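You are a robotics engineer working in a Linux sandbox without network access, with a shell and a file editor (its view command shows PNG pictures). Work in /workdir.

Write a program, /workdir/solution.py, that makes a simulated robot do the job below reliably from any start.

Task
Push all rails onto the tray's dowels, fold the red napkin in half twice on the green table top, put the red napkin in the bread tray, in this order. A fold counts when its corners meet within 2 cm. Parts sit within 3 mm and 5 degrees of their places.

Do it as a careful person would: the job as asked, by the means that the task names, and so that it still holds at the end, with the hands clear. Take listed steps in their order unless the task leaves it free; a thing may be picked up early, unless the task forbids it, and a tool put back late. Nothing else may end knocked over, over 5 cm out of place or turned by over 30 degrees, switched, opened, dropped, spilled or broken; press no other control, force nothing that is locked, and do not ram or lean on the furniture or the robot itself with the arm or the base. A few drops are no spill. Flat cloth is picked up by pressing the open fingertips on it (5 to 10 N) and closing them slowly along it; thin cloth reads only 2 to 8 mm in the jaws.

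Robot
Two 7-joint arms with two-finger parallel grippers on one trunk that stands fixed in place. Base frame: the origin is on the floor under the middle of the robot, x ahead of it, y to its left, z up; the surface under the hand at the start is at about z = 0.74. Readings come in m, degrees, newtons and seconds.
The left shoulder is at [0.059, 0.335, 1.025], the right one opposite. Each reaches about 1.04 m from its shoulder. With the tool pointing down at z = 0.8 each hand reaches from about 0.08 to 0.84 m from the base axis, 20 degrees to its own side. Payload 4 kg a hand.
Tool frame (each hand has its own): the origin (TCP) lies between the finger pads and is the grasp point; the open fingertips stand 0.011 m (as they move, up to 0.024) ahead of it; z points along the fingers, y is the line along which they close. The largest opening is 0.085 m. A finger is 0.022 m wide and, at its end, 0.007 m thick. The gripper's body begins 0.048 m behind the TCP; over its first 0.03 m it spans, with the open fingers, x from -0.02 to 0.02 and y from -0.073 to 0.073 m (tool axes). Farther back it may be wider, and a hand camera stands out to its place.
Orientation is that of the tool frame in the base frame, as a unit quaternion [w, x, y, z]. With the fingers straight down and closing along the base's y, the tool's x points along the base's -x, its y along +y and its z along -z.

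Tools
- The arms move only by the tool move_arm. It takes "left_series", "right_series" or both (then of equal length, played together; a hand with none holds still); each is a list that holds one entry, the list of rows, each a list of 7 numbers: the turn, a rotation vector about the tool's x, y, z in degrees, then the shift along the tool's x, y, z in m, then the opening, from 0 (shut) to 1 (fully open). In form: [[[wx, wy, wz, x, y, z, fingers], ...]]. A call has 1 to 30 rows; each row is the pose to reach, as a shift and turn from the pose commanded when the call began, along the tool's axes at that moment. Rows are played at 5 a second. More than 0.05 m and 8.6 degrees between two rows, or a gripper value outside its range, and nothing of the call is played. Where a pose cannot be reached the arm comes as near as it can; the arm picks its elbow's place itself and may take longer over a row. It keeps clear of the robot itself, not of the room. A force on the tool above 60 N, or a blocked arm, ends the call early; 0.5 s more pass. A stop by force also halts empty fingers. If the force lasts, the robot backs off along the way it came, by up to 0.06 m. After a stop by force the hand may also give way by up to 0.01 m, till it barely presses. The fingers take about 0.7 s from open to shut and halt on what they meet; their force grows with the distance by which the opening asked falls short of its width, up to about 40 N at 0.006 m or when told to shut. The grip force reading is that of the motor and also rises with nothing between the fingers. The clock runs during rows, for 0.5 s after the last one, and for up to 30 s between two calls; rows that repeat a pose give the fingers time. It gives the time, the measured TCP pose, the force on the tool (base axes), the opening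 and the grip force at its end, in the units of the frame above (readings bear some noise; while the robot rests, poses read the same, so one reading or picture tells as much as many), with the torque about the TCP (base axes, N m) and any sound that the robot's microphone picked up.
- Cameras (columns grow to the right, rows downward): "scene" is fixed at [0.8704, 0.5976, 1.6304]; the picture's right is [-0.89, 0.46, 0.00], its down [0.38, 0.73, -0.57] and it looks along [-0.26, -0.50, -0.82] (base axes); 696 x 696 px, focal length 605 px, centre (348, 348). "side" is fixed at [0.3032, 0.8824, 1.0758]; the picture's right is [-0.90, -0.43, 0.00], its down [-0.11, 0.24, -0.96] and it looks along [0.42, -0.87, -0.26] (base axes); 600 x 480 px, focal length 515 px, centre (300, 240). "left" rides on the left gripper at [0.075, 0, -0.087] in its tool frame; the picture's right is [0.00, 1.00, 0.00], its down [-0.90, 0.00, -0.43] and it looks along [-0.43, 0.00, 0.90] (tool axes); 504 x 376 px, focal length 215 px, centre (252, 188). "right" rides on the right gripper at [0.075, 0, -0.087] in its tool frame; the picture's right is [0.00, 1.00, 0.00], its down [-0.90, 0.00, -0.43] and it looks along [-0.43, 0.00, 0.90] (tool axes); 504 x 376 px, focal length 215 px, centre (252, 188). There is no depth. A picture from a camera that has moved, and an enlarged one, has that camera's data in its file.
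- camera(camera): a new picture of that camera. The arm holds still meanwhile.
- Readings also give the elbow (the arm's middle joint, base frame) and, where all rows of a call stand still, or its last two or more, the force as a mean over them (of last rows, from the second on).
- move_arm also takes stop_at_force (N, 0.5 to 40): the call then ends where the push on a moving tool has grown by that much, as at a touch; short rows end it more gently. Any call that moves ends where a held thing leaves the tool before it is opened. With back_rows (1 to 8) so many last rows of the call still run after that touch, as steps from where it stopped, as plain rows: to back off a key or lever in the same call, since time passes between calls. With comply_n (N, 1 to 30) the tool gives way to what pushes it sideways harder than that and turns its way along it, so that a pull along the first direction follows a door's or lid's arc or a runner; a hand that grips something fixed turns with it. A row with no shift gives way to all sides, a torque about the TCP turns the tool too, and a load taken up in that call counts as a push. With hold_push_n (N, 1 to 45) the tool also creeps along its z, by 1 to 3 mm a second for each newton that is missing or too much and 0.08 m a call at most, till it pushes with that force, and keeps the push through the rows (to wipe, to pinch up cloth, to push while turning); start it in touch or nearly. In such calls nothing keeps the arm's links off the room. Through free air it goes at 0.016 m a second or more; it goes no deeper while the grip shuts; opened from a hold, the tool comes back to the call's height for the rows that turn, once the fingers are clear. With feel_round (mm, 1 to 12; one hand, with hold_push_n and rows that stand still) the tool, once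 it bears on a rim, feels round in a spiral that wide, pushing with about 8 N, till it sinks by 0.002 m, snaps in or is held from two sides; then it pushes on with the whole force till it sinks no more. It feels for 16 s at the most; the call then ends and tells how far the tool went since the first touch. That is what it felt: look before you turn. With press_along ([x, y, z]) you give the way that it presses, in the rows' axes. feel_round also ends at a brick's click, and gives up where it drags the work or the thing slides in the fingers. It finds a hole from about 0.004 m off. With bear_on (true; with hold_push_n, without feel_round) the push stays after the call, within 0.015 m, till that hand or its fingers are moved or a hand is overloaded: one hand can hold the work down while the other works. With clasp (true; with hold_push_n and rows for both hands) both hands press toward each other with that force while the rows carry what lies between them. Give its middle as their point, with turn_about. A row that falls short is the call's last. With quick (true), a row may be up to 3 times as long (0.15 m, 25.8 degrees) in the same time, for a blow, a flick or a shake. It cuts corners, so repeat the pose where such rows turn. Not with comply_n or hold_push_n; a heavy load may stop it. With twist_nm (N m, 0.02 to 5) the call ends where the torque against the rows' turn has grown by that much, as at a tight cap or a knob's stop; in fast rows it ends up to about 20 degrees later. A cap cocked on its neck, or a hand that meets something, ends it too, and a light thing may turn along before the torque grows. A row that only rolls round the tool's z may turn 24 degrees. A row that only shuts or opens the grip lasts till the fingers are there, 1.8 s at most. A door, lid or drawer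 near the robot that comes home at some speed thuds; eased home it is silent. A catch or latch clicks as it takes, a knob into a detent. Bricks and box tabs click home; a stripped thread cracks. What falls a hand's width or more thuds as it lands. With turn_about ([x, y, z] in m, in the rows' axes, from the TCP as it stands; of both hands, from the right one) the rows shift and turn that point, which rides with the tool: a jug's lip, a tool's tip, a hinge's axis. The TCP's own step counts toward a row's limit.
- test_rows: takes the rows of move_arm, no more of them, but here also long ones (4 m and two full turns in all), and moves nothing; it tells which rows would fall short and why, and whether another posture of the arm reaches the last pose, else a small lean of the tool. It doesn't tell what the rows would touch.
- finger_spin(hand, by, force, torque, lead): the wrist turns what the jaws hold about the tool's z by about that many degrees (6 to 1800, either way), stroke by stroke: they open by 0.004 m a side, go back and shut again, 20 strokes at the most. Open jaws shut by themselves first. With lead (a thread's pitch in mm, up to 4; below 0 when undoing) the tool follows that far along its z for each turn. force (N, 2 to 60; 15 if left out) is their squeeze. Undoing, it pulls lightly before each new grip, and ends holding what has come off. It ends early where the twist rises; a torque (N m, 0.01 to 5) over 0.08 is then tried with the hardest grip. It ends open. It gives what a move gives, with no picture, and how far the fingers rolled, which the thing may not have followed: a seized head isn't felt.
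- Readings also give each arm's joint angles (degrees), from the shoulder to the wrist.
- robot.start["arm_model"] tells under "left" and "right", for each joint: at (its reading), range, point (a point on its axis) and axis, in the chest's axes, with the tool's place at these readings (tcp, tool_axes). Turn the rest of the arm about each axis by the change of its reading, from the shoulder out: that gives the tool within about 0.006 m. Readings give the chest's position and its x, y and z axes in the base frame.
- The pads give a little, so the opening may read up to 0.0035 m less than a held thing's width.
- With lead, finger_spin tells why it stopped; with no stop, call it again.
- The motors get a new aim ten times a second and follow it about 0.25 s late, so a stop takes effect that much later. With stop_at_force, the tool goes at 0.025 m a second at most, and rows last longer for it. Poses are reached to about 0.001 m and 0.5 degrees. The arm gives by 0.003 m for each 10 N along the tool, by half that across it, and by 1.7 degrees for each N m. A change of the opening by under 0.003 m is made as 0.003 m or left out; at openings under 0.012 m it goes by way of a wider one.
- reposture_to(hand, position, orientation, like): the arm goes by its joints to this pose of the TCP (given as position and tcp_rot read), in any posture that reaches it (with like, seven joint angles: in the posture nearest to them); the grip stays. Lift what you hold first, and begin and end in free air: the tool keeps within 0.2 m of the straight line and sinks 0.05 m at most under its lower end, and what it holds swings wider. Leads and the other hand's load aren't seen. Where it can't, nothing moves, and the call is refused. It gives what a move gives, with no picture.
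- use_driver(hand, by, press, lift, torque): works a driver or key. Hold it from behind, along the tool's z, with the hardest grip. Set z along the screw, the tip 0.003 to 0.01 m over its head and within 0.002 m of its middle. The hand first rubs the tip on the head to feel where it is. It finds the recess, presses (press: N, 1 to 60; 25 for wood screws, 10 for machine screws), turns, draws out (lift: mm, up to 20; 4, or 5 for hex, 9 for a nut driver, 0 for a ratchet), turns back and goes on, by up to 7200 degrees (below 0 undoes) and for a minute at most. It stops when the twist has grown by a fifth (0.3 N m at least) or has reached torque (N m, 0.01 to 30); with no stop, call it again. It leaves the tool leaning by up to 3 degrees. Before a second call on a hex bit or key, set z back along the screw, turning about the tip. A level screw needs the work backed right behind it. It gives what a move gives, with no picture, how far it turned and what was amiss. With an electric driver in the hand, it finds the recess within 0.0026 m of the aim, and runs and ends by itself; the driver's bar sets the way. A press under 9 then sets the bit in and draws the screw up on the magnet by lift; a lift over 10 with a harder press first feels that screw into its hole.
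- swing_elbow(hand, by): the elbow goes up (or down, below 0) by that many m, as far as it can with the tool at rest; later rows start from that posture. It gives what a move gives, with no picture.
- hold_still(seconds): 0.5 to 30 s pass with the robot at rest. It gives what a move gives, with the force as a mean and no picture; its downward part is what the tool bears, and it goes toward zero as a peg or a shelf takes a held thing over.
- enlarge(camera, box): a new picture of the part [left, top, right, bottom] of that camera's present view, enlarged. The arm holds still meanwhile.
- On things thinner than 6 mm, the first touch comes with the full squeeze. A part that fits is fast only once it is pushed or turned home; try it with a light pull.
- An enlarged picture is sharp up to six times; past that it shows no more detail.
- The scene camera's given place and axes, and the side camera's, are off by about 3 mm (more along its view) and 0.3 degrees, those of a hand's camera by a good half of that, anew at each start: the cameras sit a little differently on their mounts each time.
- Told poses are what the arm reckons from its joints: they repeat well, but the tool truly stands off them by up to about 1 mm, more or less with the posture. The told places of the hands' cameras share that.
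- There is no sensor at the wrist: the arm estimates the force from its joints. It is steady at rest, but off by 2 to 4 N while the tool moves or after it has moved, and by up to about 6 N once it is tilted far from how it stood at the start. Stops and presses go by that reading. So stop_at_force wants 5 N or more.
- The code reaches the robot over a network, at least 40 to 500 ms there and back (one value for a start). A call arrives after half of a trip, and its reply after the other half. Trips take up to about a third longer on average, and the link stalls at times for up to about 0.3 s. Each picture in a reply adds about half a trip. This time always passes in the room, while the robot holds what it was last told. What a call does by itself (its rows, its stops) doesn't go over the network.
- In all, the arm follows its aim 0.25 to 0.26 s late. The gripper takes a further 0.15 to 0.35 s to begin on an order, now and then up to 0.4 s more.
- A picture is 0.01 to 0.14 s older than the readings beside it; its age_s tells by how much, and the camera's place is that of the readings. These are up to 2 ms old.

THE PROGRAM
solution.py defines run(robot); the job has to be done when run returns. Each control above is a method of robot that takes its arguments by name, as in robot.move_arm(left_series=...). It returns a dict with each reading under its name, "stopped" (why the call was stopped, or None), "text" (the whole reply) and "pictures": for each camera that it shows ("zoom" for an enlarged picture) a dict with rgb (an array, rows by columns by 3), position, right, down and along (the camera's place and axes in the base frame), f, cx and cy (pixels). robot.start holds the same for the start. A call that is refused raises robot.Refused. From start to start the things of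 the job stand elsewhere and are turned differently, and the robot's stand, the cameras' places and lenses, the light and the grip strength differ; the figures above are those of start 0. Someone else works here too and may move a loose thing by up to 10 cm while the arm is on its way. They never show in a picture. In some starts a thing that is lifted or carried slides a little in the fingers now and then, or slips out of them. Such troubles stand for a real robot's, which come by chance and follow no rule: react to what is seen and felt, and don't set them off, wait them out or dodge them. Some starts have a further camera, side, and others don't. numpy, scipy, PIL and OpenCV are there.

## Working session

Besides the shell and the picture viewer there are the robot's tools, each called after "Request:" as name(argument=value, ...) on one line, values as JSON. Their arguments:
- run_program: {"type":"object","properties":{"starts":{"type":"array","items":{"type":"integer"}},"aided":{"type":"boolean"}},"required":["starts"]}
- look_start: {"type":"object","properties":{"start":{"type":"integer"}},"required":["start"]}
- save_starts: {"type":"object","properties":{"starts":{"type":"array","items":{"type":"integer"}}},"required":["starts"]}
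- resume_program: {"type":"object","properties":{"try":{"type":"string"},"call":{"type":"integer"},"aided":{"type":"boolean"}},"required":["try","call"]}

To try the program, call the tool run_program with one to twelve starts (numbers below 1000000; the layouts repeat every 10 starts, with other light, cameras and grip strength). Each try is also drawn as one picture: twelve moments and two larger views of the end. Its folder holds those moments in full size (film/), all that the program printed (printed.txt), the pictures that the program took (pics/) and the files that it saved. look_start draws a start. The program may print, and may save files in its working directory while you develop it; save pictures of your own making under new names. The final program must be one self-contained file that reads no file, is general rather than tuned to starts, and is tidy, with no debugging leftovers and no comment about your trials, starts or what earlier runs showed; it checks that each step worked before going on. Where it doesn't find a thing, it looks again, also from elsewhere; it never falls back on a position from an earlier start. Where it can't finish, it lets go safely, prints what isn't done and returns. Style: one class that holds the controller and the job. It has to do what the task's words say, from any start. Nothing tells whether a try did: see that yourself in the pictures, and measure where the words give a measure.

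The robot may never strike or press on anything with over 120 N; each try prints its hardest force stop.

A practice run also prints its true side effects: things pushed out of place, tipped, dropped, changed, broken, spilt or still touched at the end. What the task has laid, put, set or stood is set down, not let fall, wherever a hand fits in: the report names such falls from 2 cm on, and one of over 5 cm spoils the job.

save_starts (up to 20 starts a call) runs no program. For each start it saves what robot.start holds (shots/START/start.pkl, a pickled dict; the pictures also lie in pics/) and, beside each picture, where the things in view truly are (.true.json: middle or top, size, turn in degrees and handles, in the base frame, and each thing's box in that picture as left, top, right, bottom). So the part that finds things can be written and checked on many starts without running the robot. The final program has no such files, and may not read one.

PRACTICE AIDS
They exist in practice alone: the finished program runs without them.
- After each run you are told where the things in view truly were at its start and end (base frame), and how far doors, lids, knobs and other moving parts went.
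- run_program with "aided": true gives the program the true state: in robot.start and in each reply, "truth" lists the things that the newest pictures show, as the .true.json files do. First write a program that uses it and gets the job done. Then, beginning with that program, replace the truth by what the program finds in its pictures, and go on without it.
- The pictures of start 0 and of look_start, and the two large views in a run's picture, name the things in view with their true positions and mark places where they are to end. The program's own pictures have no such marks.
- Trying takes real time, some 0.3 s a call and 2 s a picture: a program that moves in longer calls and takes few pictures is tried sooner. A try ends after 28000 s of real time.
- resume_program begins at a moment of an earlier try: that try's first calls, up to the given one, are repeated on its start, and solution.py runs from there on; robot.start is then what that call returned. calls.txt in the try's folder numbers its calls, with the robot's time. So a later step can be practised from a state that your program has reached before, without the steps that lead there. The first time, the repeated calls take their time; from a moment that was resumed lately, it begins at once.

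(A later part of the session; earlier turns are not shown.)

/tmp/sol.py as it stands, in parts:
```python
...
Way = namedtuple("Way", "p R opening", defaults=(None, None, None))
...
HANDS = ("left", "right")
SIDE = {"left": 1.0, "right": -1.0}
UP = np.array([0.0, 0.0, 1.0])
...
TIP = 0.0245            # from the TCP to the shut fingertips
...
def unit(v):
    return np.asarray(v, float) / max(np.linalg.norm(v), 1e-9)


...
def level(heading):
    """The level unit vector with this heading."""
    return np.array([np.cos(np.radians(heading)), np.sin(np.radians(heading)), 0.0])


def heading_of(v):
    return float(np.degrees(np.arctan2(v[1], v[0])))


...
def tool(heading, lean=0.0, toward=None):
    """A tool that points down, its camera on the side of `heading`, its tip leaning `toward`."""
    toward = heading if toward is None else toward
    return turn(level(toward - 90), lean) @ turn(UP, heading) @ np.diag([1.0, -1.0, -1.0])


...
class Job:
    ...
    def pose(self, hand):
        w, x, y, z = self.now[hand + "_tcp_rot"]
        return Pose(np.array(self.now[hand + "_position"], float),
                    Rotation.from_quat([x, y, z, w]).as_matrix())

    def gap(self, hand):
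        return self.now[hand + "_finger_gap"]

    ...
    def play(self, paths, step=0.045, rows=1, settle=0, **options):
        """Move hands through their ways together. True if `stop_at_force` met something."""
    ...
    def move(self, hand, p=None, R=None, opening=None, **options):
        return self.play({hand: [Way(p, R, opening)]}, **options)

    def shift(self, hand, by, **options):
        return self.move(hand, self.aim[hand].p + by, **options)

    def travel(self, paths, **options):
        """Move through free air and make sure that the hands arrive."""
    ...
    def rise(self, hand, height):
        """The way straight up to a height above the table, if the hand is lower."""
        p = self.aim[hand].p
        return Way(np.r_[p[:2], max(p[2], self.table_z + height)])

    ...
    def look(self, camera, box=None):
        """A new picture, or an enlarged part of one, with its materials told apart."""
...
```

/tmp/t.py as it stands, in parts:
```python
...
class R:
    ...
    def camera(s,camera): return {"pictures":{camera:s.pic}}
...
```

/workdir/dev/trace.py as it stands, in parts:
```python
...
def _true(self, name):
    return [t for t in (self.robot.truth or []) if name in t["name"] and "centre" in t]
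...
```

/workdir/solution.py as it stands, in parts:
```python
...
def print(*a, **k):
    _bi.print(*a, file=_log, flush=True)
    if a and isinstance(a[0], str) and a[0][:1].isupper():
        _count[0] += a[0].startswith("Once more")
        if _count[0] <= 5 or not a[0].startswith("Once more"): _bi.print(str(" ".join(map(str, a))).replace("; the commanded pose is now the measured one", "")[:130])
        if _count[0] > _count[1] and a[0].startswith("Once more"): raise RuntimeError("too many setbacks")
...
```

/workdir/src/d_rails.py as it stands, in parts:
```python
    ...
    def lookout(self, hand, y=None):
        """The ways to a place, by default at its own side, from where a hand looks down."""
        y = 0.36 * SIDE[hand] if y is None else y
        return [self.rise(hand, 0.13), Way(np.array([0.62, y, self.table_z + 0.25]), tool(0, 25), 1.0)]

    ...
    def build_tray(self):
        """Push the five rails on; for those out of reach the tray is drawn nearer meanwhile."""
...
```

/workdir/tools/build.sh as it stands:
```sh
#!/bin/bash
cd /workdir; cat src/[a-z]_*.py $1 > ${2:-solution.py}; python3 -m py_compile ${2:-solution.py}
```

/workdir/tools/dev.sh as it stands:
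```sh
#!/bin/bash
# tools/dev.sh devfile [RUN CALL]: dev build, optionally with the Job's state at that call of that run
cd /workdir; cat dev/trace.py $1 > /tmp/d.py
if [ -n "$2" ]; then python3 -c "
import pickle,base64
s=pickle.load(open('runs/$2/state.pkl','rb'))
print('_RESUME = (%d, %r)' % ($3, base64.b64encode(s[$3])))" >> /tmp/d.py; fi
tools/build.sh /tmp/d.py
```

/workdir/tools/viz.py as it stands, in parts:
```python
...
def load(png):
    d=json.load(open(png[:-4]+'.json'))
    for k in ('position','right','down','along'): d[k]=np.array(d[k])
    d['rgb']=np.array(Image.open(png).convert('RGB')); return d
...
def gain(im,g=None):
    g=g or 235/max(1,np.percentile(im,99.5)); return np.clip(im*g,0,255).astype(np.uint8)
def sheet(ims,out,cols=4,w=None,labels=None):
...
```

View /tmp/m.png

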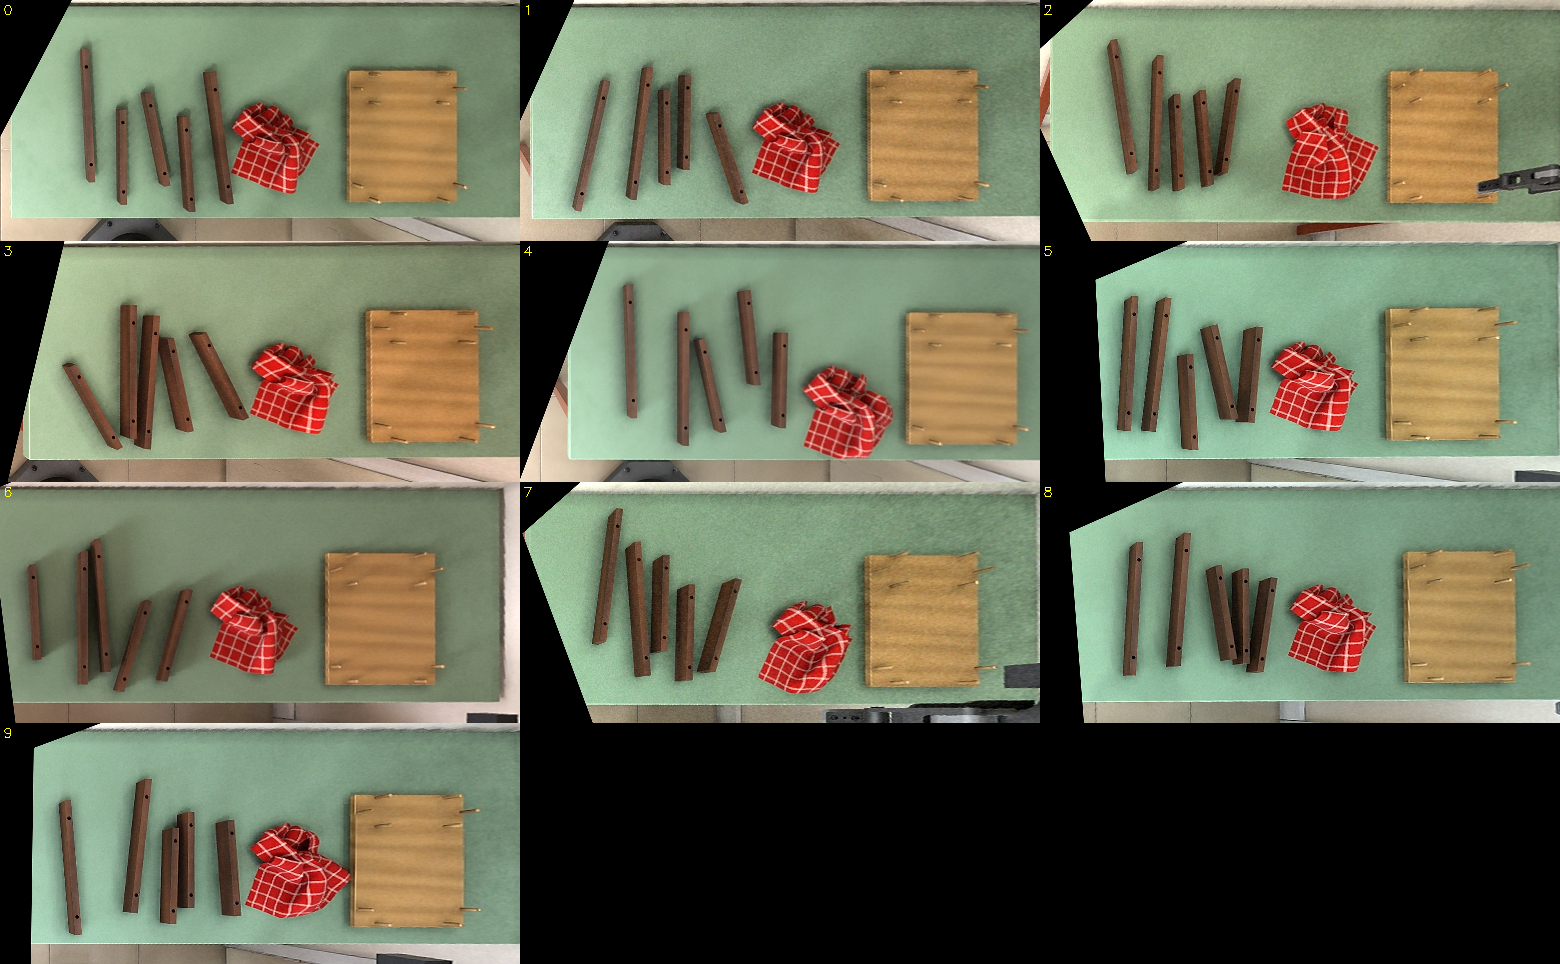

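```bash
cd /workdir; python3 - <<'E'
import json,glob
for s in (0,4,7):
    t=json.load(open(glob.glob(f'/workdir/shots/{s}/pics/*scene.true.json')[0]))
    t=t if isinstance(t,list) else t.get('things',t)
    for x in t:
        if 'napkin' in json.dumps(x): print(x)
E
cat runs/023_start14/printed.txt | tail; ls runs | head -20; grep -l napkin runs/00*/solution.py
```

```text
{'name': 'red napkin', 'centre': [0.696, -0.08, 0.758], 'corners': [[0.616, 0.012, 0.741], [0.572, -0.12, 0.767], [0.688, -0.214, 0.741], [0.79, -0.048, 0.748]], 'top_z': 0.804, 'own_corners': [[0.727, -0.055, 0.741], [0.767, -0.117, 0.759], [0.688, -0.214, 0.741], [0.616, 0.012, 0.741]], 'lies_open': 0.32, 'box': [213, 271, 323, 365]}
{'name': 'red napkin', 'centre': [0.634, -0.218, 0.755], 'corners': [[0.72, -0.146, 0.766], [0.537, -0.122, 0.742], [0.527, -0.297, 0.741], [0.709, -0.272, 0.75]], 'top_z': 0.794, 'own_corners': [[0.674, -0.182, 0.741], [0.724, -0.252, 0.76], [0.641, -0.31, 0.741], [0.537, -0.122, 0.742]], 'lies_open': 0.36, 'box': [251, 244, 366, 332]}
{'name': 'red napkin', 'centre': [0.659, -0.129, 0.753], 'corners': [[0.57, -0.011, 0.741], [0.537, -0.163, 0.744], [0.667, -0.251, 0.742], [0.755, -0.103, 0.748]], 'top_z': 0.79, 'own_corners': [[0.69, -0.109, 0.741], [0.746, -0.174, 0.756], [0.667, -0.251, 0.742], [0.57, -0.011, 0.741]], 'lies_open': 0.35, 'box': [398, 307, 546, 406]}
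END call 168 t 308.0
002_start0
003_start0
004_start0
005_start0
006_start0
006_start2
007_start0
008_start0
008_start1
009_start0
010_start0
010_start1
010_start2
010_start3
010_start4
010_start5
010_start6
010_start7
011_start1
011_start4
runs/006_start0/solution.py
runs/006_start2/solution.py
runs/007_start0/solution.py
runs/008_start0/solution.py
runs/008_start1/solution.py
runs/009_start0/solution.py
```

```bash
cd /workdir; cat > dev/c0.py <<'E'

# ---- cloth experiments (truth used)
def _nap(job, cam="scene", say=""):
    job.look(cam)
    t = _true(job, "napkin")[0]
    c = np.array(t["own_corners"])
    print("Nap %s [%d] open %.2f top %.3f" % (say, job.robot.n, t["lies_open"], t["top_z"]), str(np.round(c * 1000).astype(int).tolist()).replace(" ", ""))
    return c
def _tip(point, R): return np.asarray(point, float) - TIP * R[:, 2]
def _pinch(job, hand, point, R, opening=0.45, sweep=np.zeros(3)):
    point = np.r_[point[:2], job.table_z]
    job.travel({hand: [job.rise(hand, 0.1), Way(_tip(point + 0.075 * UP, R), R, opening), Way(_tip(point + 0.018 * UP, R))]})
    job.move(hand, _tip(point - 0.012 * UP, R), step=0.005, stop_at_force=6)
    z = job.pose(hand).p[2]
    job.move(hand, job.aim[hand].p + sweep, opening=0.0, rows=10, hold_push_n=8, press_along=[*map(float, -R[2])])
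    print("Pinch", hand, "touch z %.4f end z %.4f" % (z, job.pose(hand).p[2]), "gap", job.gap(hand), "grip", job.now[hand + "_grip_force"])
def _grips(job, say=""):
    print("Grips", say, [(job.gap(h), job.now[h + "_grip_force"]) for h in HANDS], [job.now[h + "_ft_force"] for h in HANDS])
def _cams(job):
    for c in ("left", "right", "side"):
        try: job.robot.camera(camera=c)
        except Exception: pass
def _lookout(job, y=0.05):
    job.travel({h: [job.rise(h, 0.13), Way(np.array([0.6, y + 0.2 * SIDE[h], job.table_z + 0.25]), tool(0, 25), 1.0)] for h in HANDS}, settle=1)
E
cat > dev/c1.py <<'E'
def _spread(job, yc=0.05):
    c = _nap(job, say="start")
    A, B = c[3], c[2]
    mid = c.mean(0) * 0.5 + np.array(_true(job, "napkin")[0]["centre"]) * 0.5
    job.travel({"left": job.lookout("left")})
    inl, inr = level(-62), level(92)
    _pinch(job, "right", B + 0.022 * inr, tool(heading_of(inr) - 90))
    _pinch(job, "left", A + 0.022 * inl, tool(heading_of(inl) + 90))
    z = job.table_z
    job.play({h: [Way(job.aim[h].p + 0.12 * UP)] for h in HANDS}, step=0.03)
    _grips(job, "lifted")
    W = 0.305 - 0.04
    job.play({h: [Way(np.array([0.58, yc + SIDE[h] * W / 2, z + 0.36]), tool(45 * SIDE[h], 15, 0))] for h in HANDS}, step=0.03, settle=4)
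    _grips(job, "hung"); _nap(job, say="hung"); _cams(job)
    job.play({h: [Way(np.array([0.45, yc + SIDE[h] * W / 2, z + 0.36])), Way(np.array([0.45, yc + SIDE[h] * W / 2, z + 0.07])),
                  Way(np.array([0.6, yc + SIDE[h] * W / 2, z + 0.05]))] for h in HANDS}, step=0.03)
    _nap(job, say="edge"); _cams(job)
    job.play({h: [Way(np.array([0.81, yc + SIDE[h] * W / 2, z + 0.035]), tool(45 * SIDE[h], 22, 0))] for h in HANDS}, step=0.02, settle=2)
    _grips(job, "laid"); _nap(job, say="laid"); _cams(job)
    job.play({h: [Way(opening=0.45), Way(job.aim[h].p + 0.08 * UP - [0.02, 0, 0])] for h in HANDS}, step=0.02, rows=4)
    _lookout(job, yc)
    _nap(job, say="free"); _cams(job)
def _main(job):
    job.build_tray()
    _spread(job)
E
cat dev/c0.py dev/c1.py > /tmp/e.py; tools/dev.sh /tmp/e.py
```

```text
(no output)
```

Request:
run_program(starts=[3,5], aided=true)

```text
start 3: the program ran to its end; ended at 392 s after 233 calls; force stops 0; side effects: none; picture: runs/024_start3/film.png
truly, at the start (base frame, m): short tray rail middle [0.714, 0.057, 0.755], turned 26.0 degrees; short tray rail middle [0.641, 0.372, 0.755], turned -151.0 degrees; short tray rail middle [0.694, 0.165, 0.755], turned 12.0 degrees; long tray rail middle [0.701, 0.235, 0.755], turned -4.0 degrees; long tray rail middle [0.726, 0.281, 0.755], turned -1.0 degrees; red napkin middle [0.696, -0.13, 0.758], its own corners [[0.727, -0.105, 0.741], [0.767, -0.167, 0.759], [0.688, -0.264, 0.741], [0.616, -0.038, 0.741]], 32% lying open; green table top top [0.77, -0.13, 0.74], turned -90.0 degrees; bread tray inside top [0.675, -0.465, 0.752], turned -90.0 degrees; bread tray middle [0.71, -0.465, 0.758], turned -90.0 degrees
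truly, at the end (base frame, m): short tray rail middle [0.867, -0.472, 0.767], turned -91.0 degrees; short tray rail middle [0.556, -0.465, 0.767], turned 89.0 degrees; short tray rail middle [0.797, -0.47, 0.767], turned -91.0 degrees; long tray rail middle [0.709, -0.594, 0.767], turned -1.0 degrees; long tray rail middle [0.714, -0.343, 0.767], turned -1.0 degrees; red napkin middle [0.628, 0.195, 0.739], its own corners [[0.591, 0.292, 0.741], [0.493, 0.215, 0.641], [0.56, 0.055, 0.742], [0.812, 0.197, 0.741]], 65% lying open; green table top top [0.77, -0.13, 0.74], turned -90.0 degrees; bread tray inside top [0.676, -0.468, 0.752], turned -91.0 degrees; bread tray middle [0.712, -0.469, 0.758], turned -91.0 degrees
Once more: stopped in row 6 (right hand): the held thing left the tool
Once more: stopped in row 1 (right hand): the held thing left the tool
Once more: stopped in row 14 (left hand): the held thing left the tool
Once more: stopped in row 4 (left hand): the held thing left the tool
Nap start [203] open 0.32 top 0.804 [[727,-105,741],[767,-167,759],[688,-264,741],[616,-38,741]]
Pinch right touch z 0.7642 end z 0.7650 gap 0.0 grip 25.0
Pinch left touch z 0.7637 end z 0.7650 gap 0.002 grip 31.0
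Grips lifted [(0.002, 30.5), (0.0, 25.2)] [[-1.0, 0.5, 0.4], [-0.7, -0.2, -0.8]]
Grips hung [(0.002, 30.7), (0.0, 24.9)] [[-1.6, -0.6, 0.2], [-0.5, -0.4, 1.5]]
Nap hung [213] open 0.21 top 1.088 [[567,199,810],[691,80,741],[589,213,794],[587,183,1069]]
Nap edge [218] open 0.19 top 0.778 [[483,244,612],[482,202,437],[470,139,570],[605,185,759]]
Grips laid [(0.002, 30.7), (0.0, 25.0)] [[-1.4, 0.0, 0.5], [-0.8, -0.2, -0.1]]
Nap laid [223] open 0.66 top 0.764 [[592,291,741],[494,214,644],[559,58,742],[817,185,744]]
Nap free [230] open 0.65 top 0.763 [[591,292,741],[493,215,641],[560,55,742],[812,197,741]]
END call 233 t 390.4

start 5: the program ran to its end; ended at 338 s after 226 calls; force stops 0; side effects: none; picture: runs/024_start5/film.png
truly, at the start (base frame, m): short tray rail middle [0.709, 0.079, 0.755], turned 175.0 degrees; short tray rail middle [0.717, 0.154, 0.755], turned 12.0 degrees; short tray rail middle [0.645, 0.233, 0.755], turned 3.0 degrees; long tray rail middle [0.736, 0.31, 0.755], turned -7.0 degrees; long tray rail middle [0.739, 0.38, 0.755], turned 176.0 degrees; red napkin middle [0.696, -0.08, 0.758], its own corners [[0.727, -0.055, 0.741], [0.767, -0.117, 0.759], [0.688, -0.214, 0.741], [0.616, 0.012, 0.741]], 32% lying open; green table top top [0.77, -0.08, 0.74], turned -90.0 degrees; bread tray inside top [0.675, -0.415, 0.752], turned -90.0 degrees; bread tray middle [0.71, -0.415, 0.758], turned -90.0 degrees
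truly, at the end (base frame, m): short tray rail middle [0.553, -0.417, 0.767], turned 90.0 degrees; short tray rail middle [0.864, -0.418, 0.767], turned -90.0 degrees; short tray rail middle [0.793, -0.418, 0.767], turned -90.0 degrees; long tray rail middle [0.708, -0.543, 0.767], turned 0.0 degrees; long tray rail middle [0.709, -0.291, 0.767], turned 180.0 degrees; red napkin middle [0.63, 0.198, 0.738], its own corners [[0.649, 0.398, 0.741], [0.497, 0.208, 0.64], [0.565, 0.055, 0.742], [0.816, 0.187, 0.745]], 72% lying open; green table top top [0.77, -0.08, 0.74], turned -90.0 degrees; bread tray inside top [0.673, -0.417, 0.752], turned -90.0 degrees; bread tray middle [0.708, -0.417, 0.758], turned -90.0 degrees
Once more: the jaws did not close on the rail
Nap start [196] open 0.32 top 0.804 [[727,-55,741],[767,-117,759],[688,-214,741],[616,12,741]]
Pinch right touch z 0.7642 end z 0.7651 gap 0.0 grip 4.2
Pinch left touch z 0.7644 end z 0.7655 gap 0.002 grip 44.1
Grips lifted [(0.002, 43.9), (0.0, 3.8)] [[-0.1, 0.3, 0.2], [1.7, -0.9, 1.5]]
Grips hung [(0.002, 44.5), (0.0, 4.6)] [[-0.8, 0.5, -0.2], [2.3, -1.5, 1.1]]
Nap hung [206] open 0.22 top 1.090 [[587,187,808],[708,112,741],[561,232,793],[587,183,1071]]
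Nap edge [211] open 0.21 top 0.780 [[458,257,621],[444,186,438],[490,142,570],[605,184,760]]
Grips laid [(0.002, 43.7), (0.0, 4.4)] [[-1.0, -0.3, 1.5], [2.2, -0.6, 0.7]]
Nap laid [216] open 0.72 top 0.766 [[649,398,741],[497,206,642],[565,57,742],[817,184,746]]
Nap free [223] open 0.72 top 0.760 [[649,398,741],[497,208,640],[565,55,742],[816,187,745]]
END call 226 t 337.0
```

```bash
cd /workdir; tail -32 runs/024_start5/log.txt | cut -c1-200; tail -36 runs/024_start5/calls.txt | head -14; ls runs/024_start5/pics | tail -22; python3 - <<'E'
import sys; sys.path.insert(0,'/workdir/tools')
from viz import *
fs=sorted(glob.glob('/workdir/runs/024_start5/pics/*.png'))[-16:]
sheet([gain(load(f)['rgb']) for f in fs],'/tmp/m.png',4,400,[f[-14:] for f in fs])
E
```

```text
     off goal mm [-2.3  1.5 -0.3] [1.4, -1.9, 1.6]
  < fit_body = (P([ 0.7067 -0.4178  0.747 ]|[ 0.  0. -0.]), [1.0732 1.4756 2.4179 1.8955]) [call 195 cpu 0.1]
< track_tray = True [call 195 cpu 0.1]
   tray P([ 0.7067 -0.4178  0.747 ]|[ 0.  0. -0.]) err mm [-1.3 -0.8] true yaw -90.0 tilt 0 table_z 0.7400
  < find_hole = [195.8985  25.0017] [call 195 cpu 0.0]
  < find_hole = [306.0473  24.645 ] [call 195 cpu 0.0]
  < find_hole = [196.2799  71.1997] [call 195 cpu 0.0]
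  < find_hole = [306.2671  70.958 ] [call 195 cpu 0.0]
  < find_hole = [196.5852 226.4917] [call 195 cpu 0.0]
  < find_hole = [306.0297 226.209 ] [call 195 cpu 0.0]
  < find_hole = [332.4221 203.3742] [call 195 cpu 0.0]
  < find_hole = [332.2935  47.9772] [call 195 cpu 0.0]
  < find_hole = [169.5738 203.4212] [call 195 cpu 0.0]
  < find_hole = [169.1984  48.0494] [call 195 cpu 0.0]
  < fit_body = (P([ 0.7067 -0.4175  0.747 ]|[ 0.  0. -0.]), [0.878  0.6098 2.403  1.8358]) [call 195 cpu 0.0]
< check_slots = None [call 195 cpu 0.1]
   seated ['far', 'divider', 'near', 'right', 'left']
   true: [('s', [0.553, -0.417, 0.767], 90.0, 0), ('s', [0.864, -0.418, 0.767], -90.0, 0), ('s', [0.793, -0.418, 0.767], -90.0, 0), ('l', [0.708, -0.543, 0.767], 0.0, 0), ('l', [0.709, -0.291, 0.767],
> put_tray_back ()  [call 195 t=290]
Nap start [196] open 0.32 top 0.804 [[727,-55,741],[767,-117,759],[688,-214,741],[616,12,741]]
      [199] row 6 (right hand): touch 
Pinch right touch z 0.7642 end z 0.7651 gap 0.0 grip 4.2
      [202] row 6 (left hand): touch 
Pinch left touch z 0.7644 end z 0.7655 gap 0.002 grip 44.1
Grips lifted [(0.002, 43.9), (0.0, 3.8)] [[-0.1, 0.3, 0.2], [1.7, -0.9, 1.5]]
Grips hung [(0.002, 44.5), (0.0, 4.6)] [[-0.8, 0.5, -0.2], [2.3, -1.5, 1.1]]
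Nap hung [206] open 0.22 top 1.090 [[587,187,808],[708,112,741],[561,232,793],[587,183,1071]]
Nap edge [211] open 0.21 top 0.780 [[458,257,621],[444,186,438],[490,142,570],[605,184,760]]
Grips laid [(0.002, 43.7), (0.0, 4.4)] [[-1.0, -0.3, 1.5], [2.2, -0.6, 0.7]]
Nap laid [216] open 0.72 top 0.766 [[649,398,741],[497,206,642],[565,57,742],[817,184,746]]
Nap free [223] open 0.72 top 0.760 [[649,398,741],[497,208,640],[565,55,742],[816,187,745]]
END call 226 t 337.0
191 285.1 s move_arm
192 286.3 s move_arm
193 287.7 s move_arm
194 289.9 s move_arm
195 290.0 s camera
196 290.2 s camera
197 291.3 s move_arm
198 293.9 s move_arm
199 295.7 s move_arm
200 304.4 s move_arm
201 307.5 s move_arm
202 309.2 s move_arm
203 315.4 s move_arm
204 317.0 s move_arm
244_left.json
244_left.png
245_right.json
245_right.png
246_side.json
246_side.png
248_scene.json
248_scene.png
249_left.json
249_left.png
250_right.json
250_right.png
251_side.json
251_side.png
255_scene.json
255_scene.png
256_left.json
256_left.png
257_right.json
257_right.png
258_side.json
258_side.png
```

View /tmp/m.png

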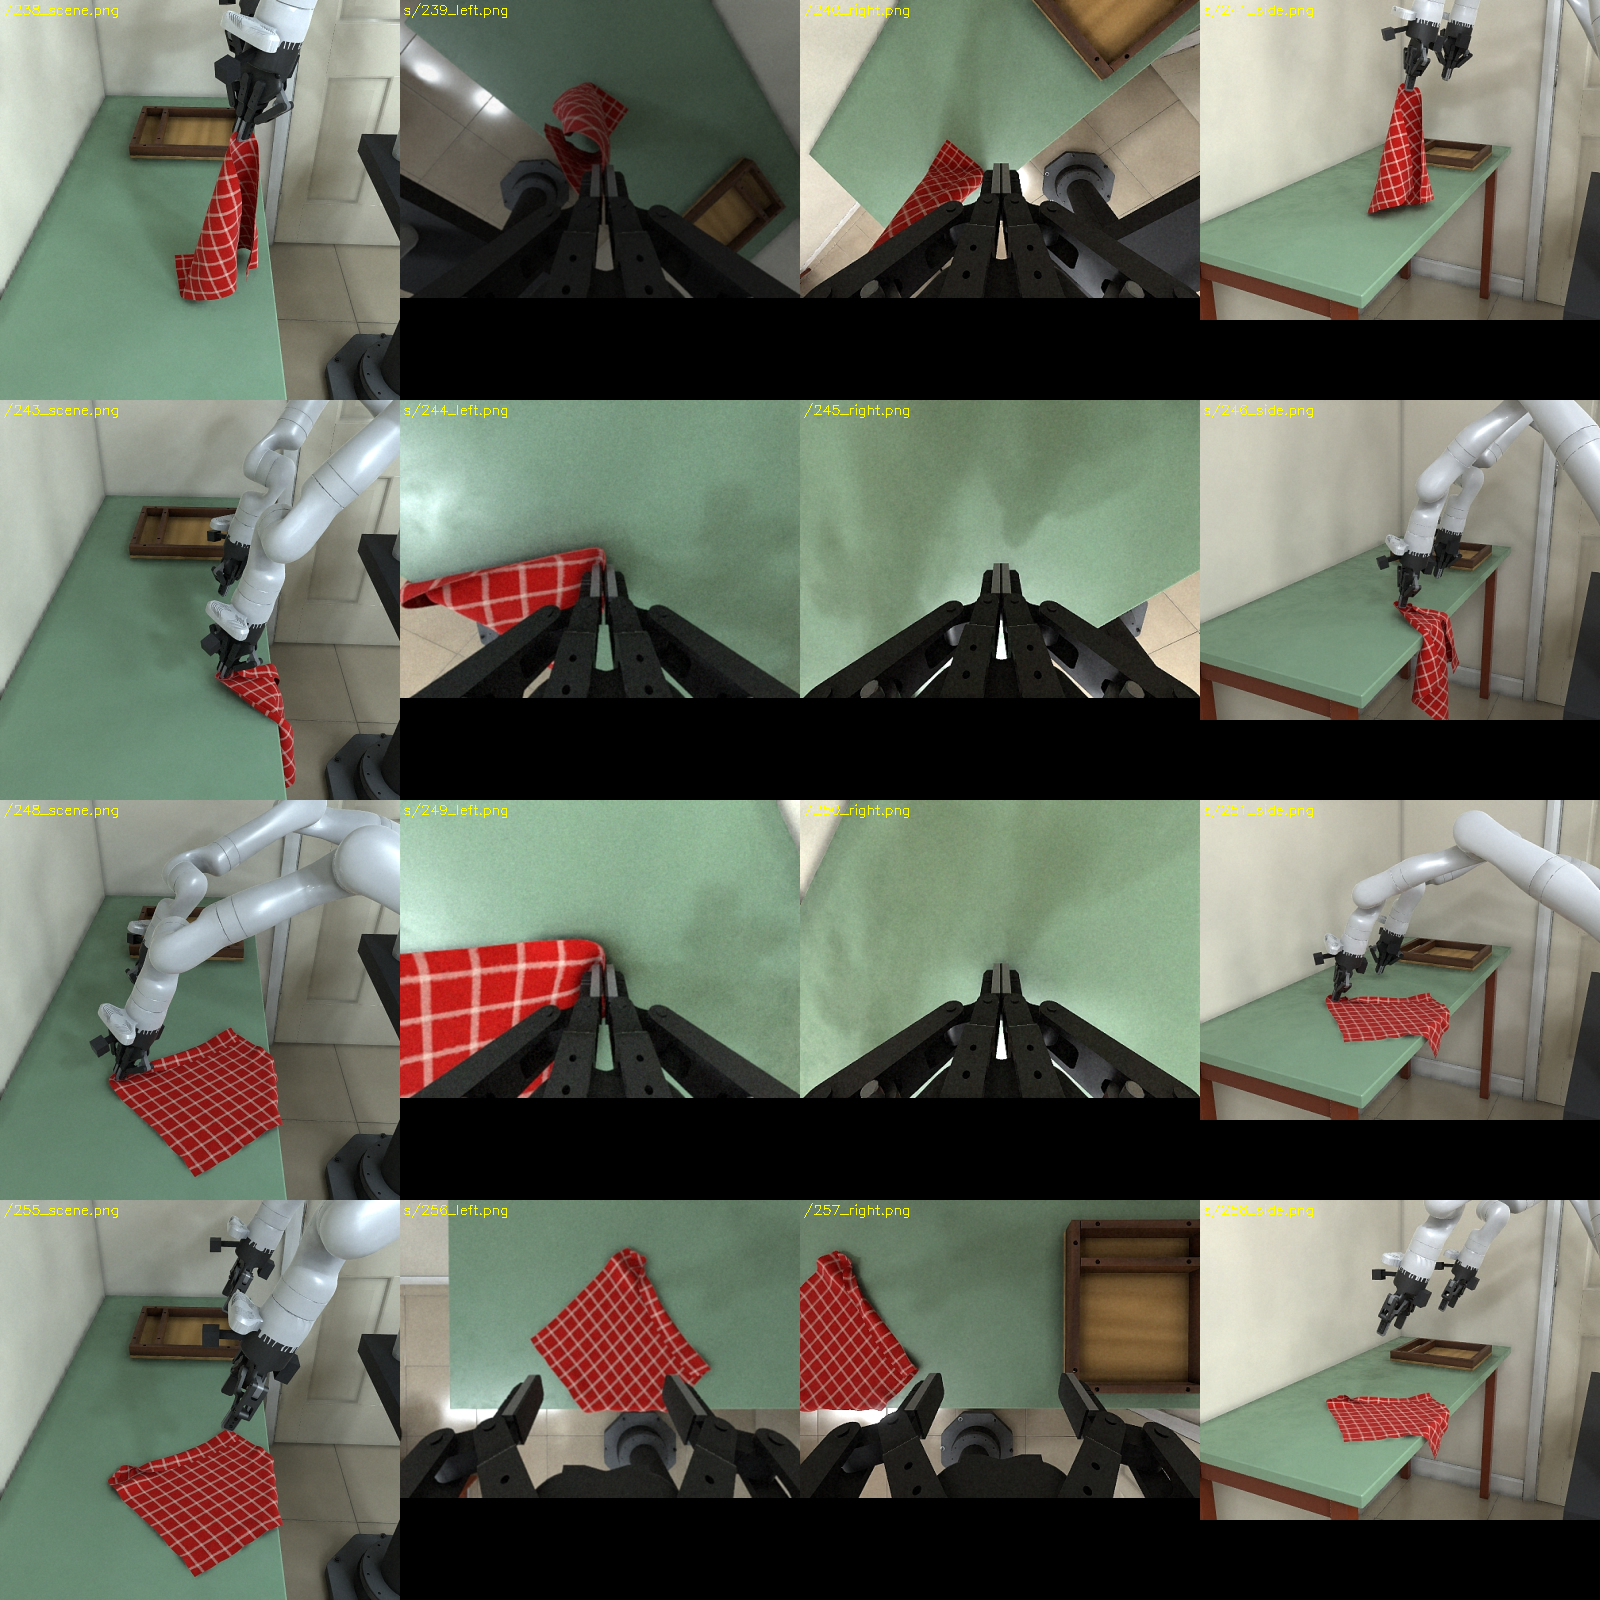

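```bash
cd /workdir; cat > dev/c2.py <<'E'
def _pinchv(job, hand, point, R, opening=0.45, sweep=np.zeros(3)):
    point = np.r_[point[:2], job.table_z]
    job.travel({hand: [job.rise(hand, 0.1), Way(_tip(point + 0.075 * UP, R), R, opening), Way(_tip(point + 0.018 * UP, R))]})
    job.move(hand, _tip(point - 0.012 * UP, R), step=0.005, stop_at_force=6)
    z = job.pose(hand).p[2]; job.look(hand)
    job.move(hand, job.aim[hand].p + sweep, opening=0.0, rows=10, hold_push_n=8, press_along=[*map(float, -R[2])])
    job.look(hand)
    print("Pinch", hand, "touch z %.4f end z %.4f" % (z, job.pose(hand).p[2]), "gap", job.gap(hand), "grip", job.now[hand + "_grip_force"], job.now[hand + "_ft_force"])
    job.shift(hand, 0.03 * UP); job.look(hand); _nap(job); _grips(job)
    job.shift(hand, -0.028 * UP); job.move(hand, opening=0.5, rows=4); job.shift(hand, 0.06 * UP); job.look(hand)
def _main(job):
    job.travel({"left": job.lookout("left")})
    for depth, turn_, op in ((0.022, -90, 0.45), (0.022, 0, 0.45), (0.03, -90, 0.6), (0.015, -90, 0.6)):
        B = _nap(job)[2]
        _pinchv(job, "right", B + depth * level(92), tool(92 + turn_), op)
E
cat dev/c0.py dev/c2.py > /tmp/e.py; tools/dev.sh /tmp/e.py 024_start5 195
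```

```text
(no output)
```

Request:
resume_program(try="024_start5", call=195, aided=true)

```text
start 5: the program ran to its end; ended at 369 s after 56 calls; force stops 0; side effects: none; picture: runs/025_start5/film.png
truly, at the start (base frame, m): short tray rail middle [0.709, 0.079, 0.755], turned 175.0 degrees; short tray rail middle [0.717, 0.154, 0.755], turned 12.0 degrees; short tray rail middle [0.645, 0.233, 0.755], turned 3.0 degrees; long tray rail middle [0.736, 0.31, 0.755], turned -7.0 degrees; long tray rail middle [0.739, 0.38, 0.755], turned 176.0 degrees; red napkin middle [0.696, -0.08, 0.758], its own corners [[0.727, -0.055, 0.741], [0.767, -0.117, 0.759], [0.688, -0.214, 0.741], [0.616, 0.012, 0.741]], 32% lying open; green table top top [0.77, -0.08, 0.74], turned -90.0 degrees; bread tray inside top [0.675, -0.415, 0.752], turned -90.0 degrees; bread tray middle [0.71, -0.415, 0.758], turned -90.0 degrees
truly, at the end (base frame, m): short tray rail middle [0.553, -0.417, 0.767], turned 90.0 degrees; short tray rail middle [0.864, -0.418, 0.767], turned -90.0 degrees; short tray rail middle [0.793, -0.418, 0.767], turned -90.0 degrees; long tray rail middle [0.708, -0.543, 0.767], turned 0.0 degrees; long tray rail middle [0.709, -0.291, 0.767], turned 180.0 degrees; red napkin middle [0.698, -0.095, 0.753], its own corners [[0.728, -0.056, 0.741], [0.755, -0.14, 0.763], [0.701, -0.249, 0.749], [0.605, 0.003, 0.741]], 37% lying open; green table top top [0.77, -0.08, 0.74], turned -90.0 degrees; bread tray inside top [0.673, -0.417, 0.752], turned -90.0 degrees; bread tray middle [0.708, -0.417, 0.758], turned -90.0 degrees
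Nap  [197] open 0.32 top 0.804 [[727,-55,741],[767,-117,759],[688,-214,741],[616,12,741]]
Pinch right touch z 0.7643 end z 0.7654 gap 0.0003 grip 43.8 [-1.0, -2.9, 8.5]
Nap  [205] open 0.33 top 0.802 [[727,-55,741],[767,-117,758],[686,-218,741],[616,12,741]]
Grips  [(0.0852, 0.1), (0.0003, 44.0)] [[-1.1, -0.1, -1.1], [1.1, -1.9, 2.1]]
Nap  [210] open 0.34 top 0.802 [[727,-55,741],[767,-116,758],[699,-232,741],[616,12,741]]
Pinch right touch z 0.7640 end z 0.7654 gap 0.008 grip 33.2 [1.5, -1.2, 8.5]
Nap  [219] open 0.33 top 0.802 [[727,-55,741],[768,-115,758],[700,-231,775],[614,11,741]]
Grips  [(0.0852, 0.0), (0.008, 33.3)] [[-0.3, 0.0, -0.8], [2.8, -1.4, -0.1]]
Nap  [224] open 0.35 top 0.802 [[727,-55,741],[768,-115,758],[700,-238,749],[614,11,741]]
Pinch right touch z 0.7622 end z 0.7653 gap 0.002 grip 43.8 [0.2, -0.6, 8.0]
Nap  [233] open 0.34 top 0.794 [[727,-55,741],[764,-125,758],[706,-218,758],[612,10,741]]
Grips  [(0.0852, 0.0), (0.002, 43.8)] [[-0.4, 0.1, -0.5], [1.7, -0.3, -1.0]]
Nap  [238] open 0.36 top 0.794 [[727,-55,741],[764,-124,759],[701,-241,741],[612,10,741]]
Pinch right touch z 0.7619 end z 0.7653 gap 0.002 grip 43.6 [1.5, -0.1, 8.5]
Nap  [247] open 0.35 top 0.793 [[728,-56,741],[754,-141,765],[695,-227,770],[605,3,741]]
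Grips  [(0.0852, 0.1), (0.002, 43.7)] [[-0.9, -0.2, -0.2], [1.8, -1.8, 1.3]]
END call 251 t 368.9
```

```bash
cd /workdir; python3 - <<'E'
import sys; sys.path.insert(0,'/workdir/tools')
from viz import *
fs=sorted(glob.glob('/workdir/runs/025_start5/pics/*right.png'))[-16:]
sheet([gain(load(f)['rgb'][60:300,92:412]) for f in fs],'/tmp/m.png',4,380,[f[-14:] for f in fs])
E
```

```text
(no output)
```

View /tmp/m.png

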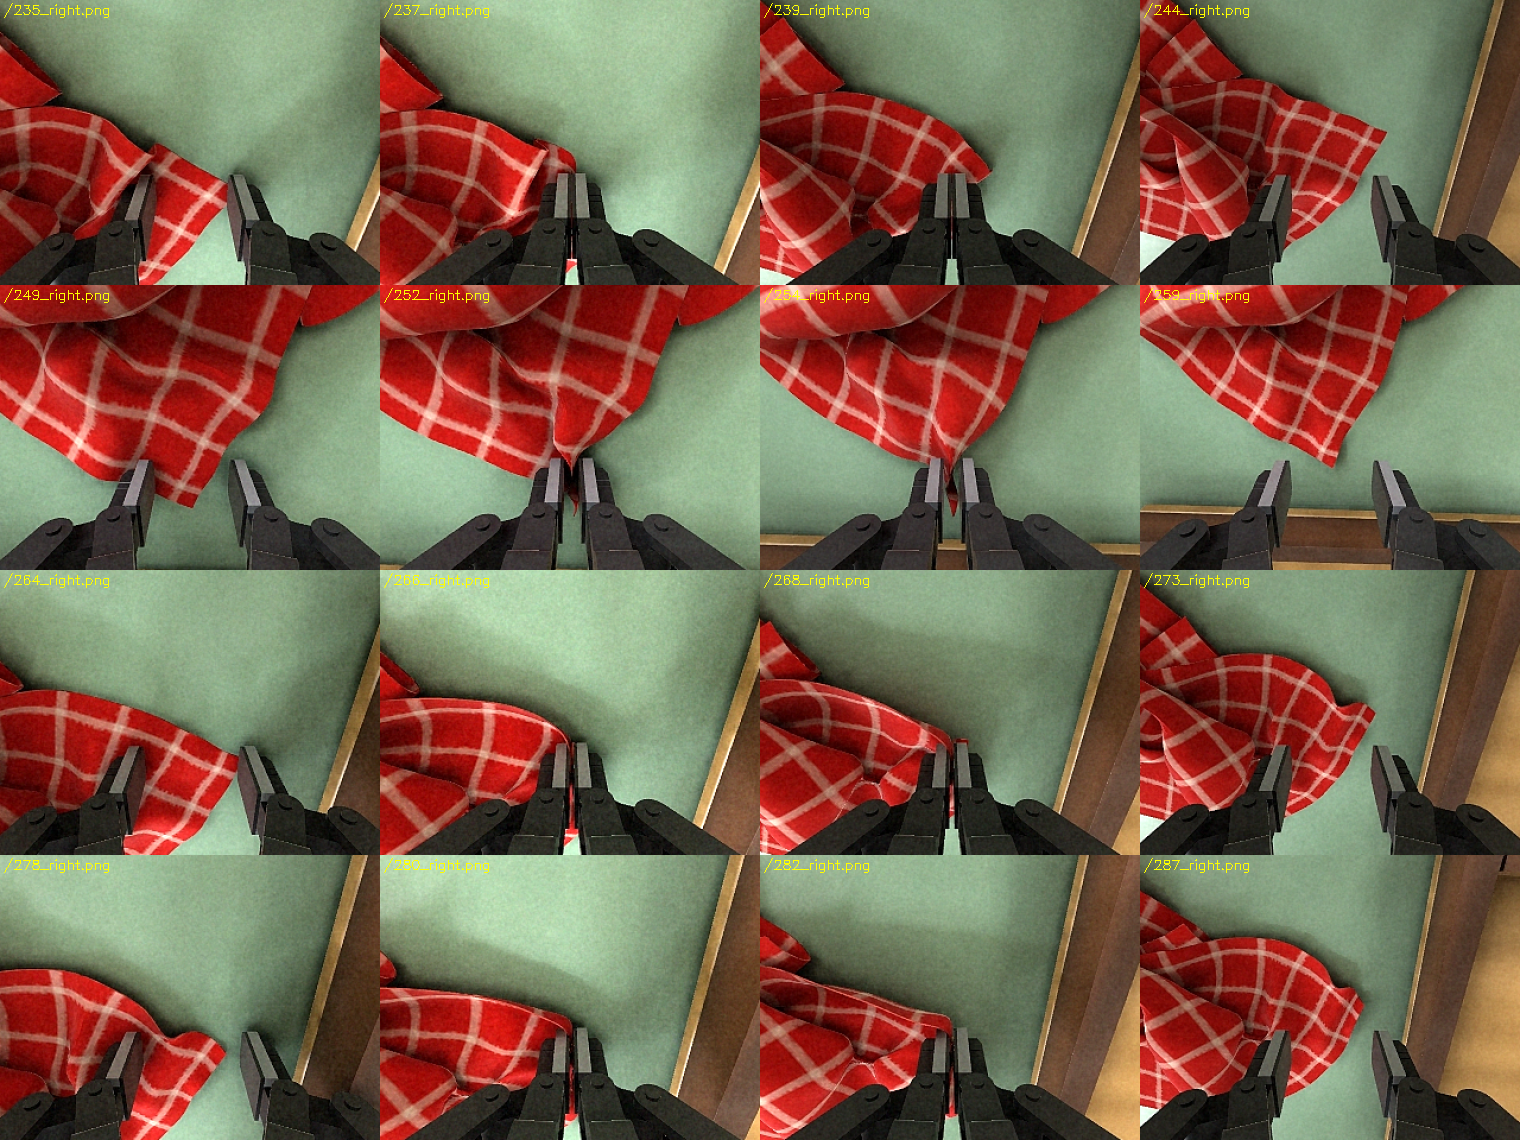

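```bash
cd /workdir
cat > dev/c1.py <<'E'
def _spread(job, yc=0.05):
    c = _nap(job, say="start")
    A, B = c[3], c[2]
    job.travel({"left": job.lookout("left")})
    inl, inr = level(-62), level(92)
    _pinch(job, "right", B + 0.024 * inr, tool(heading_of(inr) - 90), 0.6)
    _pinch(job, "left", A + 0.024 * inl, tool(heading_of(inl) + 90), 0.6)
    z = job.table_z
    job.play({h: [Way(job.aim[h].p + 0.12 * UP)] for h in HANDS}, step=0.03)
    W = 0.305 - 0.04
    job.play({h: [Way(np.array([0.55, yc + SIDE[h] * W / 2, z + 0.36]), tool(0, 15))] for h in HANDS}, step=0.03, settle=2)
    _grips(job, "hung"); _nap(job, say="hung"); _cams(job)
    job.play({h: [Way(np.array([0.45, yc + SIDE[h] * W / 2, z + 0.34])), Way(np.array([0.45, yc + SIDE[h] * W / 2, z + 0.07])),
                  Way(np.array([0.6, yc + SIDE[h] * W / 2, z + 0.05]))] for h in HANDS}, step=0.04)
    job.play({h: [Way(np.array([0.815, yc + SIDE[h] * W / 2, z + 0.033]), tool(0, 20))] for h in HANDS}, step=0.025, settle=2)
    _grips(job, "laid"); _nap(job, say="laid"); _cams(job)
    job.play({h: [Way(opening=0.45), Way(job.aim[h].p + 0.08 * UP - [0.02, 0, 0])] for h in HANDS}, step=0.02, rows=4)
    _lookout(job, yc)
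    c = _nap(job, say="free"); _cams(job)
    return c
def _arc(a, b, h):
    return [a + (b - a) * s + UP * h * u for s, u in ((0.06, 0.25), (0.4, 0.95), (0.55, 1.0), (0.9, 0.33), (1.0, 0.06))]
def _fold1(job, c):
    src, dst = {"left": c[3], "right": c[2]}, {"left": c[0], "right": c[1]}
    mid = c.mean(0); paths = {}
    for h in HANDS:
        inw = unit((mid - src[h]) * [1, 1, 0])
        _pinch(job, h, src[h] + 0.024 * inw, tool(-45 * SIDE[h], 18), 0.6, sweep=0.012 * inw)
        goal = dst[h] + 0.024 * unit((mid - dst[h]) * [1, 1, 0])
        a = job.aim[h].p; b = _tip(np.r_[goal[:2], job.table_z + 0.004], tool(0, 30))
        paths[h] = [Way(p, tool(-45 * SIDE[h] * (1 - s), 18 + 12 * s)) for p, s in zip(_arc(a, b, 0.115), (0.05, 0.4, 0.55, 0.9, 1))]
    job.play(paths, step=0.02, settle=2)
    _grips(job, "over"); _nap(job, say="over"); _cams(job)
    job.play({h: [Way(opening=0.45), Way(job.aim[h].p + 0.08 * UP - [0.02, 0, 0])] for h in HANDS}, step=0.02, rows=4)
    _lookout(job)
    c = _nap(job, say="fold1"); _cams(job)
    return c
def _fold2(job, c):
    L, Rr = (c[0] + c[3]) / 2, (c[1] + c[2]) / 2
    along = unit((Rr - L) * [1, 1, 0]); out = np.cross(UP, along); h = "right"
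    R = tool(heading_of(out))
    job.travel({"left": [Way(np.array([0.55, 0.5, 1.0]))]})
    _pinch(job, h, L + 0.06 * out + 0.02 * along, R, 0.6)
    b = _tip(np.r_[(Rr + 0.06 * out - 0.02 * along)[:2], job.table_z + 0.008], R)
    job.play({h: [Way(p) for p in _arc(job.aim[h].p, b, 0.115)]}, step=0.02, settle=2)
    _grips(job, "over"); _nap(job, say="over"); _cams(job)
    job.play({h: [Way(opening=0.45), Way(job.aim[h].p + 0.08 * UP)]}, step=0.02, rows=4)
    _lookout(job)
    c = _nap(job, say="fold2"); _cams(job)
def _main(job):
    c = _spread(job)
    if _true(job, "napkin")[0]["lies_open"] > 0.85:
        _fold2(job, _fold1(job, c))
E
cat dev/c0.py dev/c1.py > /tmp/e.py; tools/dev.sh /tmp/e.py 024_start5 195
cat > tools/last.py <<'E'
import sys,re; sys.path.insert(0,'/workdir/tools')
from viz import *
d=glob.glob(f'/workdir/runs/{sys.argv[1]}*')[0]; pat=sys.argv[2]; n=int(sys.argv[3]); cols=int(sys.argv[4]); w=int(sys.argv[5])
fs=[f for f in sorted(glob.glob(d+'/pics/*.png')) if re.search(pat,f.split('/')[-1])][-n:]
def fit(im):
    h=int(im.shape[1]*0.75); a=max(0,(im.shape[0]-h)//2+(40 if im.shape[0]==im.shape[1] else 0)); return im[a:a+h]
sheet([gain(fit(load(f)['rgb'])) for f in fs],'/tmp/m.png',cols,w,[f.split('/')[-1][:-4] for f in fs])
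E
```

```text
(no output)
```

Request:
resume_program(try="024_start5", call=195, aided=true)

```text
start 5: the program ran to its end; ended at 335 s after 27 calls; force stops 0; side effects: none; picture: runs/026_start5/film.png
truly, at the start (base frame, m): short tray rail middle [0.709, 0.079, 0.755], turned 175.0 degrees; short tray rail middle [0.717, 0.154, 0.755], turned 12.0 degrees; short tray rail middle [0.645, 0.233, 0.755], turned 3.0 degrees; long tray rail middle [0.736, 0.31, 0.755], turned -7.0 degrees; long tray rail middle [0.739, 0.38, 0.755], turned 176.0 degrees; red napkin middle [0.696, -0.08, 0.758], its own corners [[0.727, -0.055, 0.741], [0.767, -0.117, 0.759], [0.688, -0.214, 0.741], [0.616, 0.012, 0.741]], 32% lying open; green table top top [0.77, -0.08, 0.74], turned -90.0 degrees; bread tray inside top [0.675, -0.415, 0.752], turned -90.0 degrees; bread tray middle [0.71, -0.415, 0.758], turned -90.0 degrees
truly, at the end (base frame, m): short tray rail middle [0.553, -0.417, 0.767], turned 90.0 degrees; short tray rail middle [0.864, -0.418, 0.767], turned -90.0 degrees; short tray rail middle [0.793, -0.418, 0.767], turned -90.0 degrees; long tray rail middle [0.708, -0.543, 0.767], turned 0.0 degrees; long tray rail middle [0.709, -0.291, 0.767], turned 180.0 degrees; red napkin middle [0.712, 0.066, 0.743], its own corners [[0.59, 0.243, 0.741], [0.554, -0.08, 0.741], [0.825, -0.089, 0.741], [0.81, 0.192, 0.743]], 76% lying open; green table top top [0.77, -0.08, 0.74], turned -90.0 degrees; bread tray inside top [0.673, -0.417, 0.752], turned -90.0 degrees; bread tray middle [0.708, -0.417, 0.758], turned -90.0 degrees
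Nap start [196] open 0.32 top 0.804 [[727,-55,741],[767,-117,759],[688,-214,741],[616,12,741]]
Pinch right touch z 0.7622 end z 0.7655 gap 0.0077 grip 28.0
Pinch left touch z 0.7623 end z 0.7656 gap 0.0027 grip 4.8
Grips hung [(0.0027, 4.9), (0.0077, 27.4)] [[0.1, -1.6, -0.3], [2.9, -0.6, 2.7]]
Nap hung [206] open 0.20 top 1.087 [[620,213,814],[601,-96,797],[566,-78,1065],[555,181,1071]]
Grips laid [(0.0032, 6.4), (0.0015, 44.1)] [[-1.0, -3.5, 2.3], [0.5, 1.9, 4.9]]
Nap laid [212] open 0.76 top 0.764 [[589,243,741],[553,-80,741],[824,-83,744],[820,183,744]]
Nap free [219] open 0.76 top 0.764 [[590,243,741],[554,-80,741],[825,-89,741],[810,192,743]]
END call 222 t 333.8
```

```bash
cd /workdir; python3 tools/last.py 026 . 12 4 400
```

```text
(no output)
```

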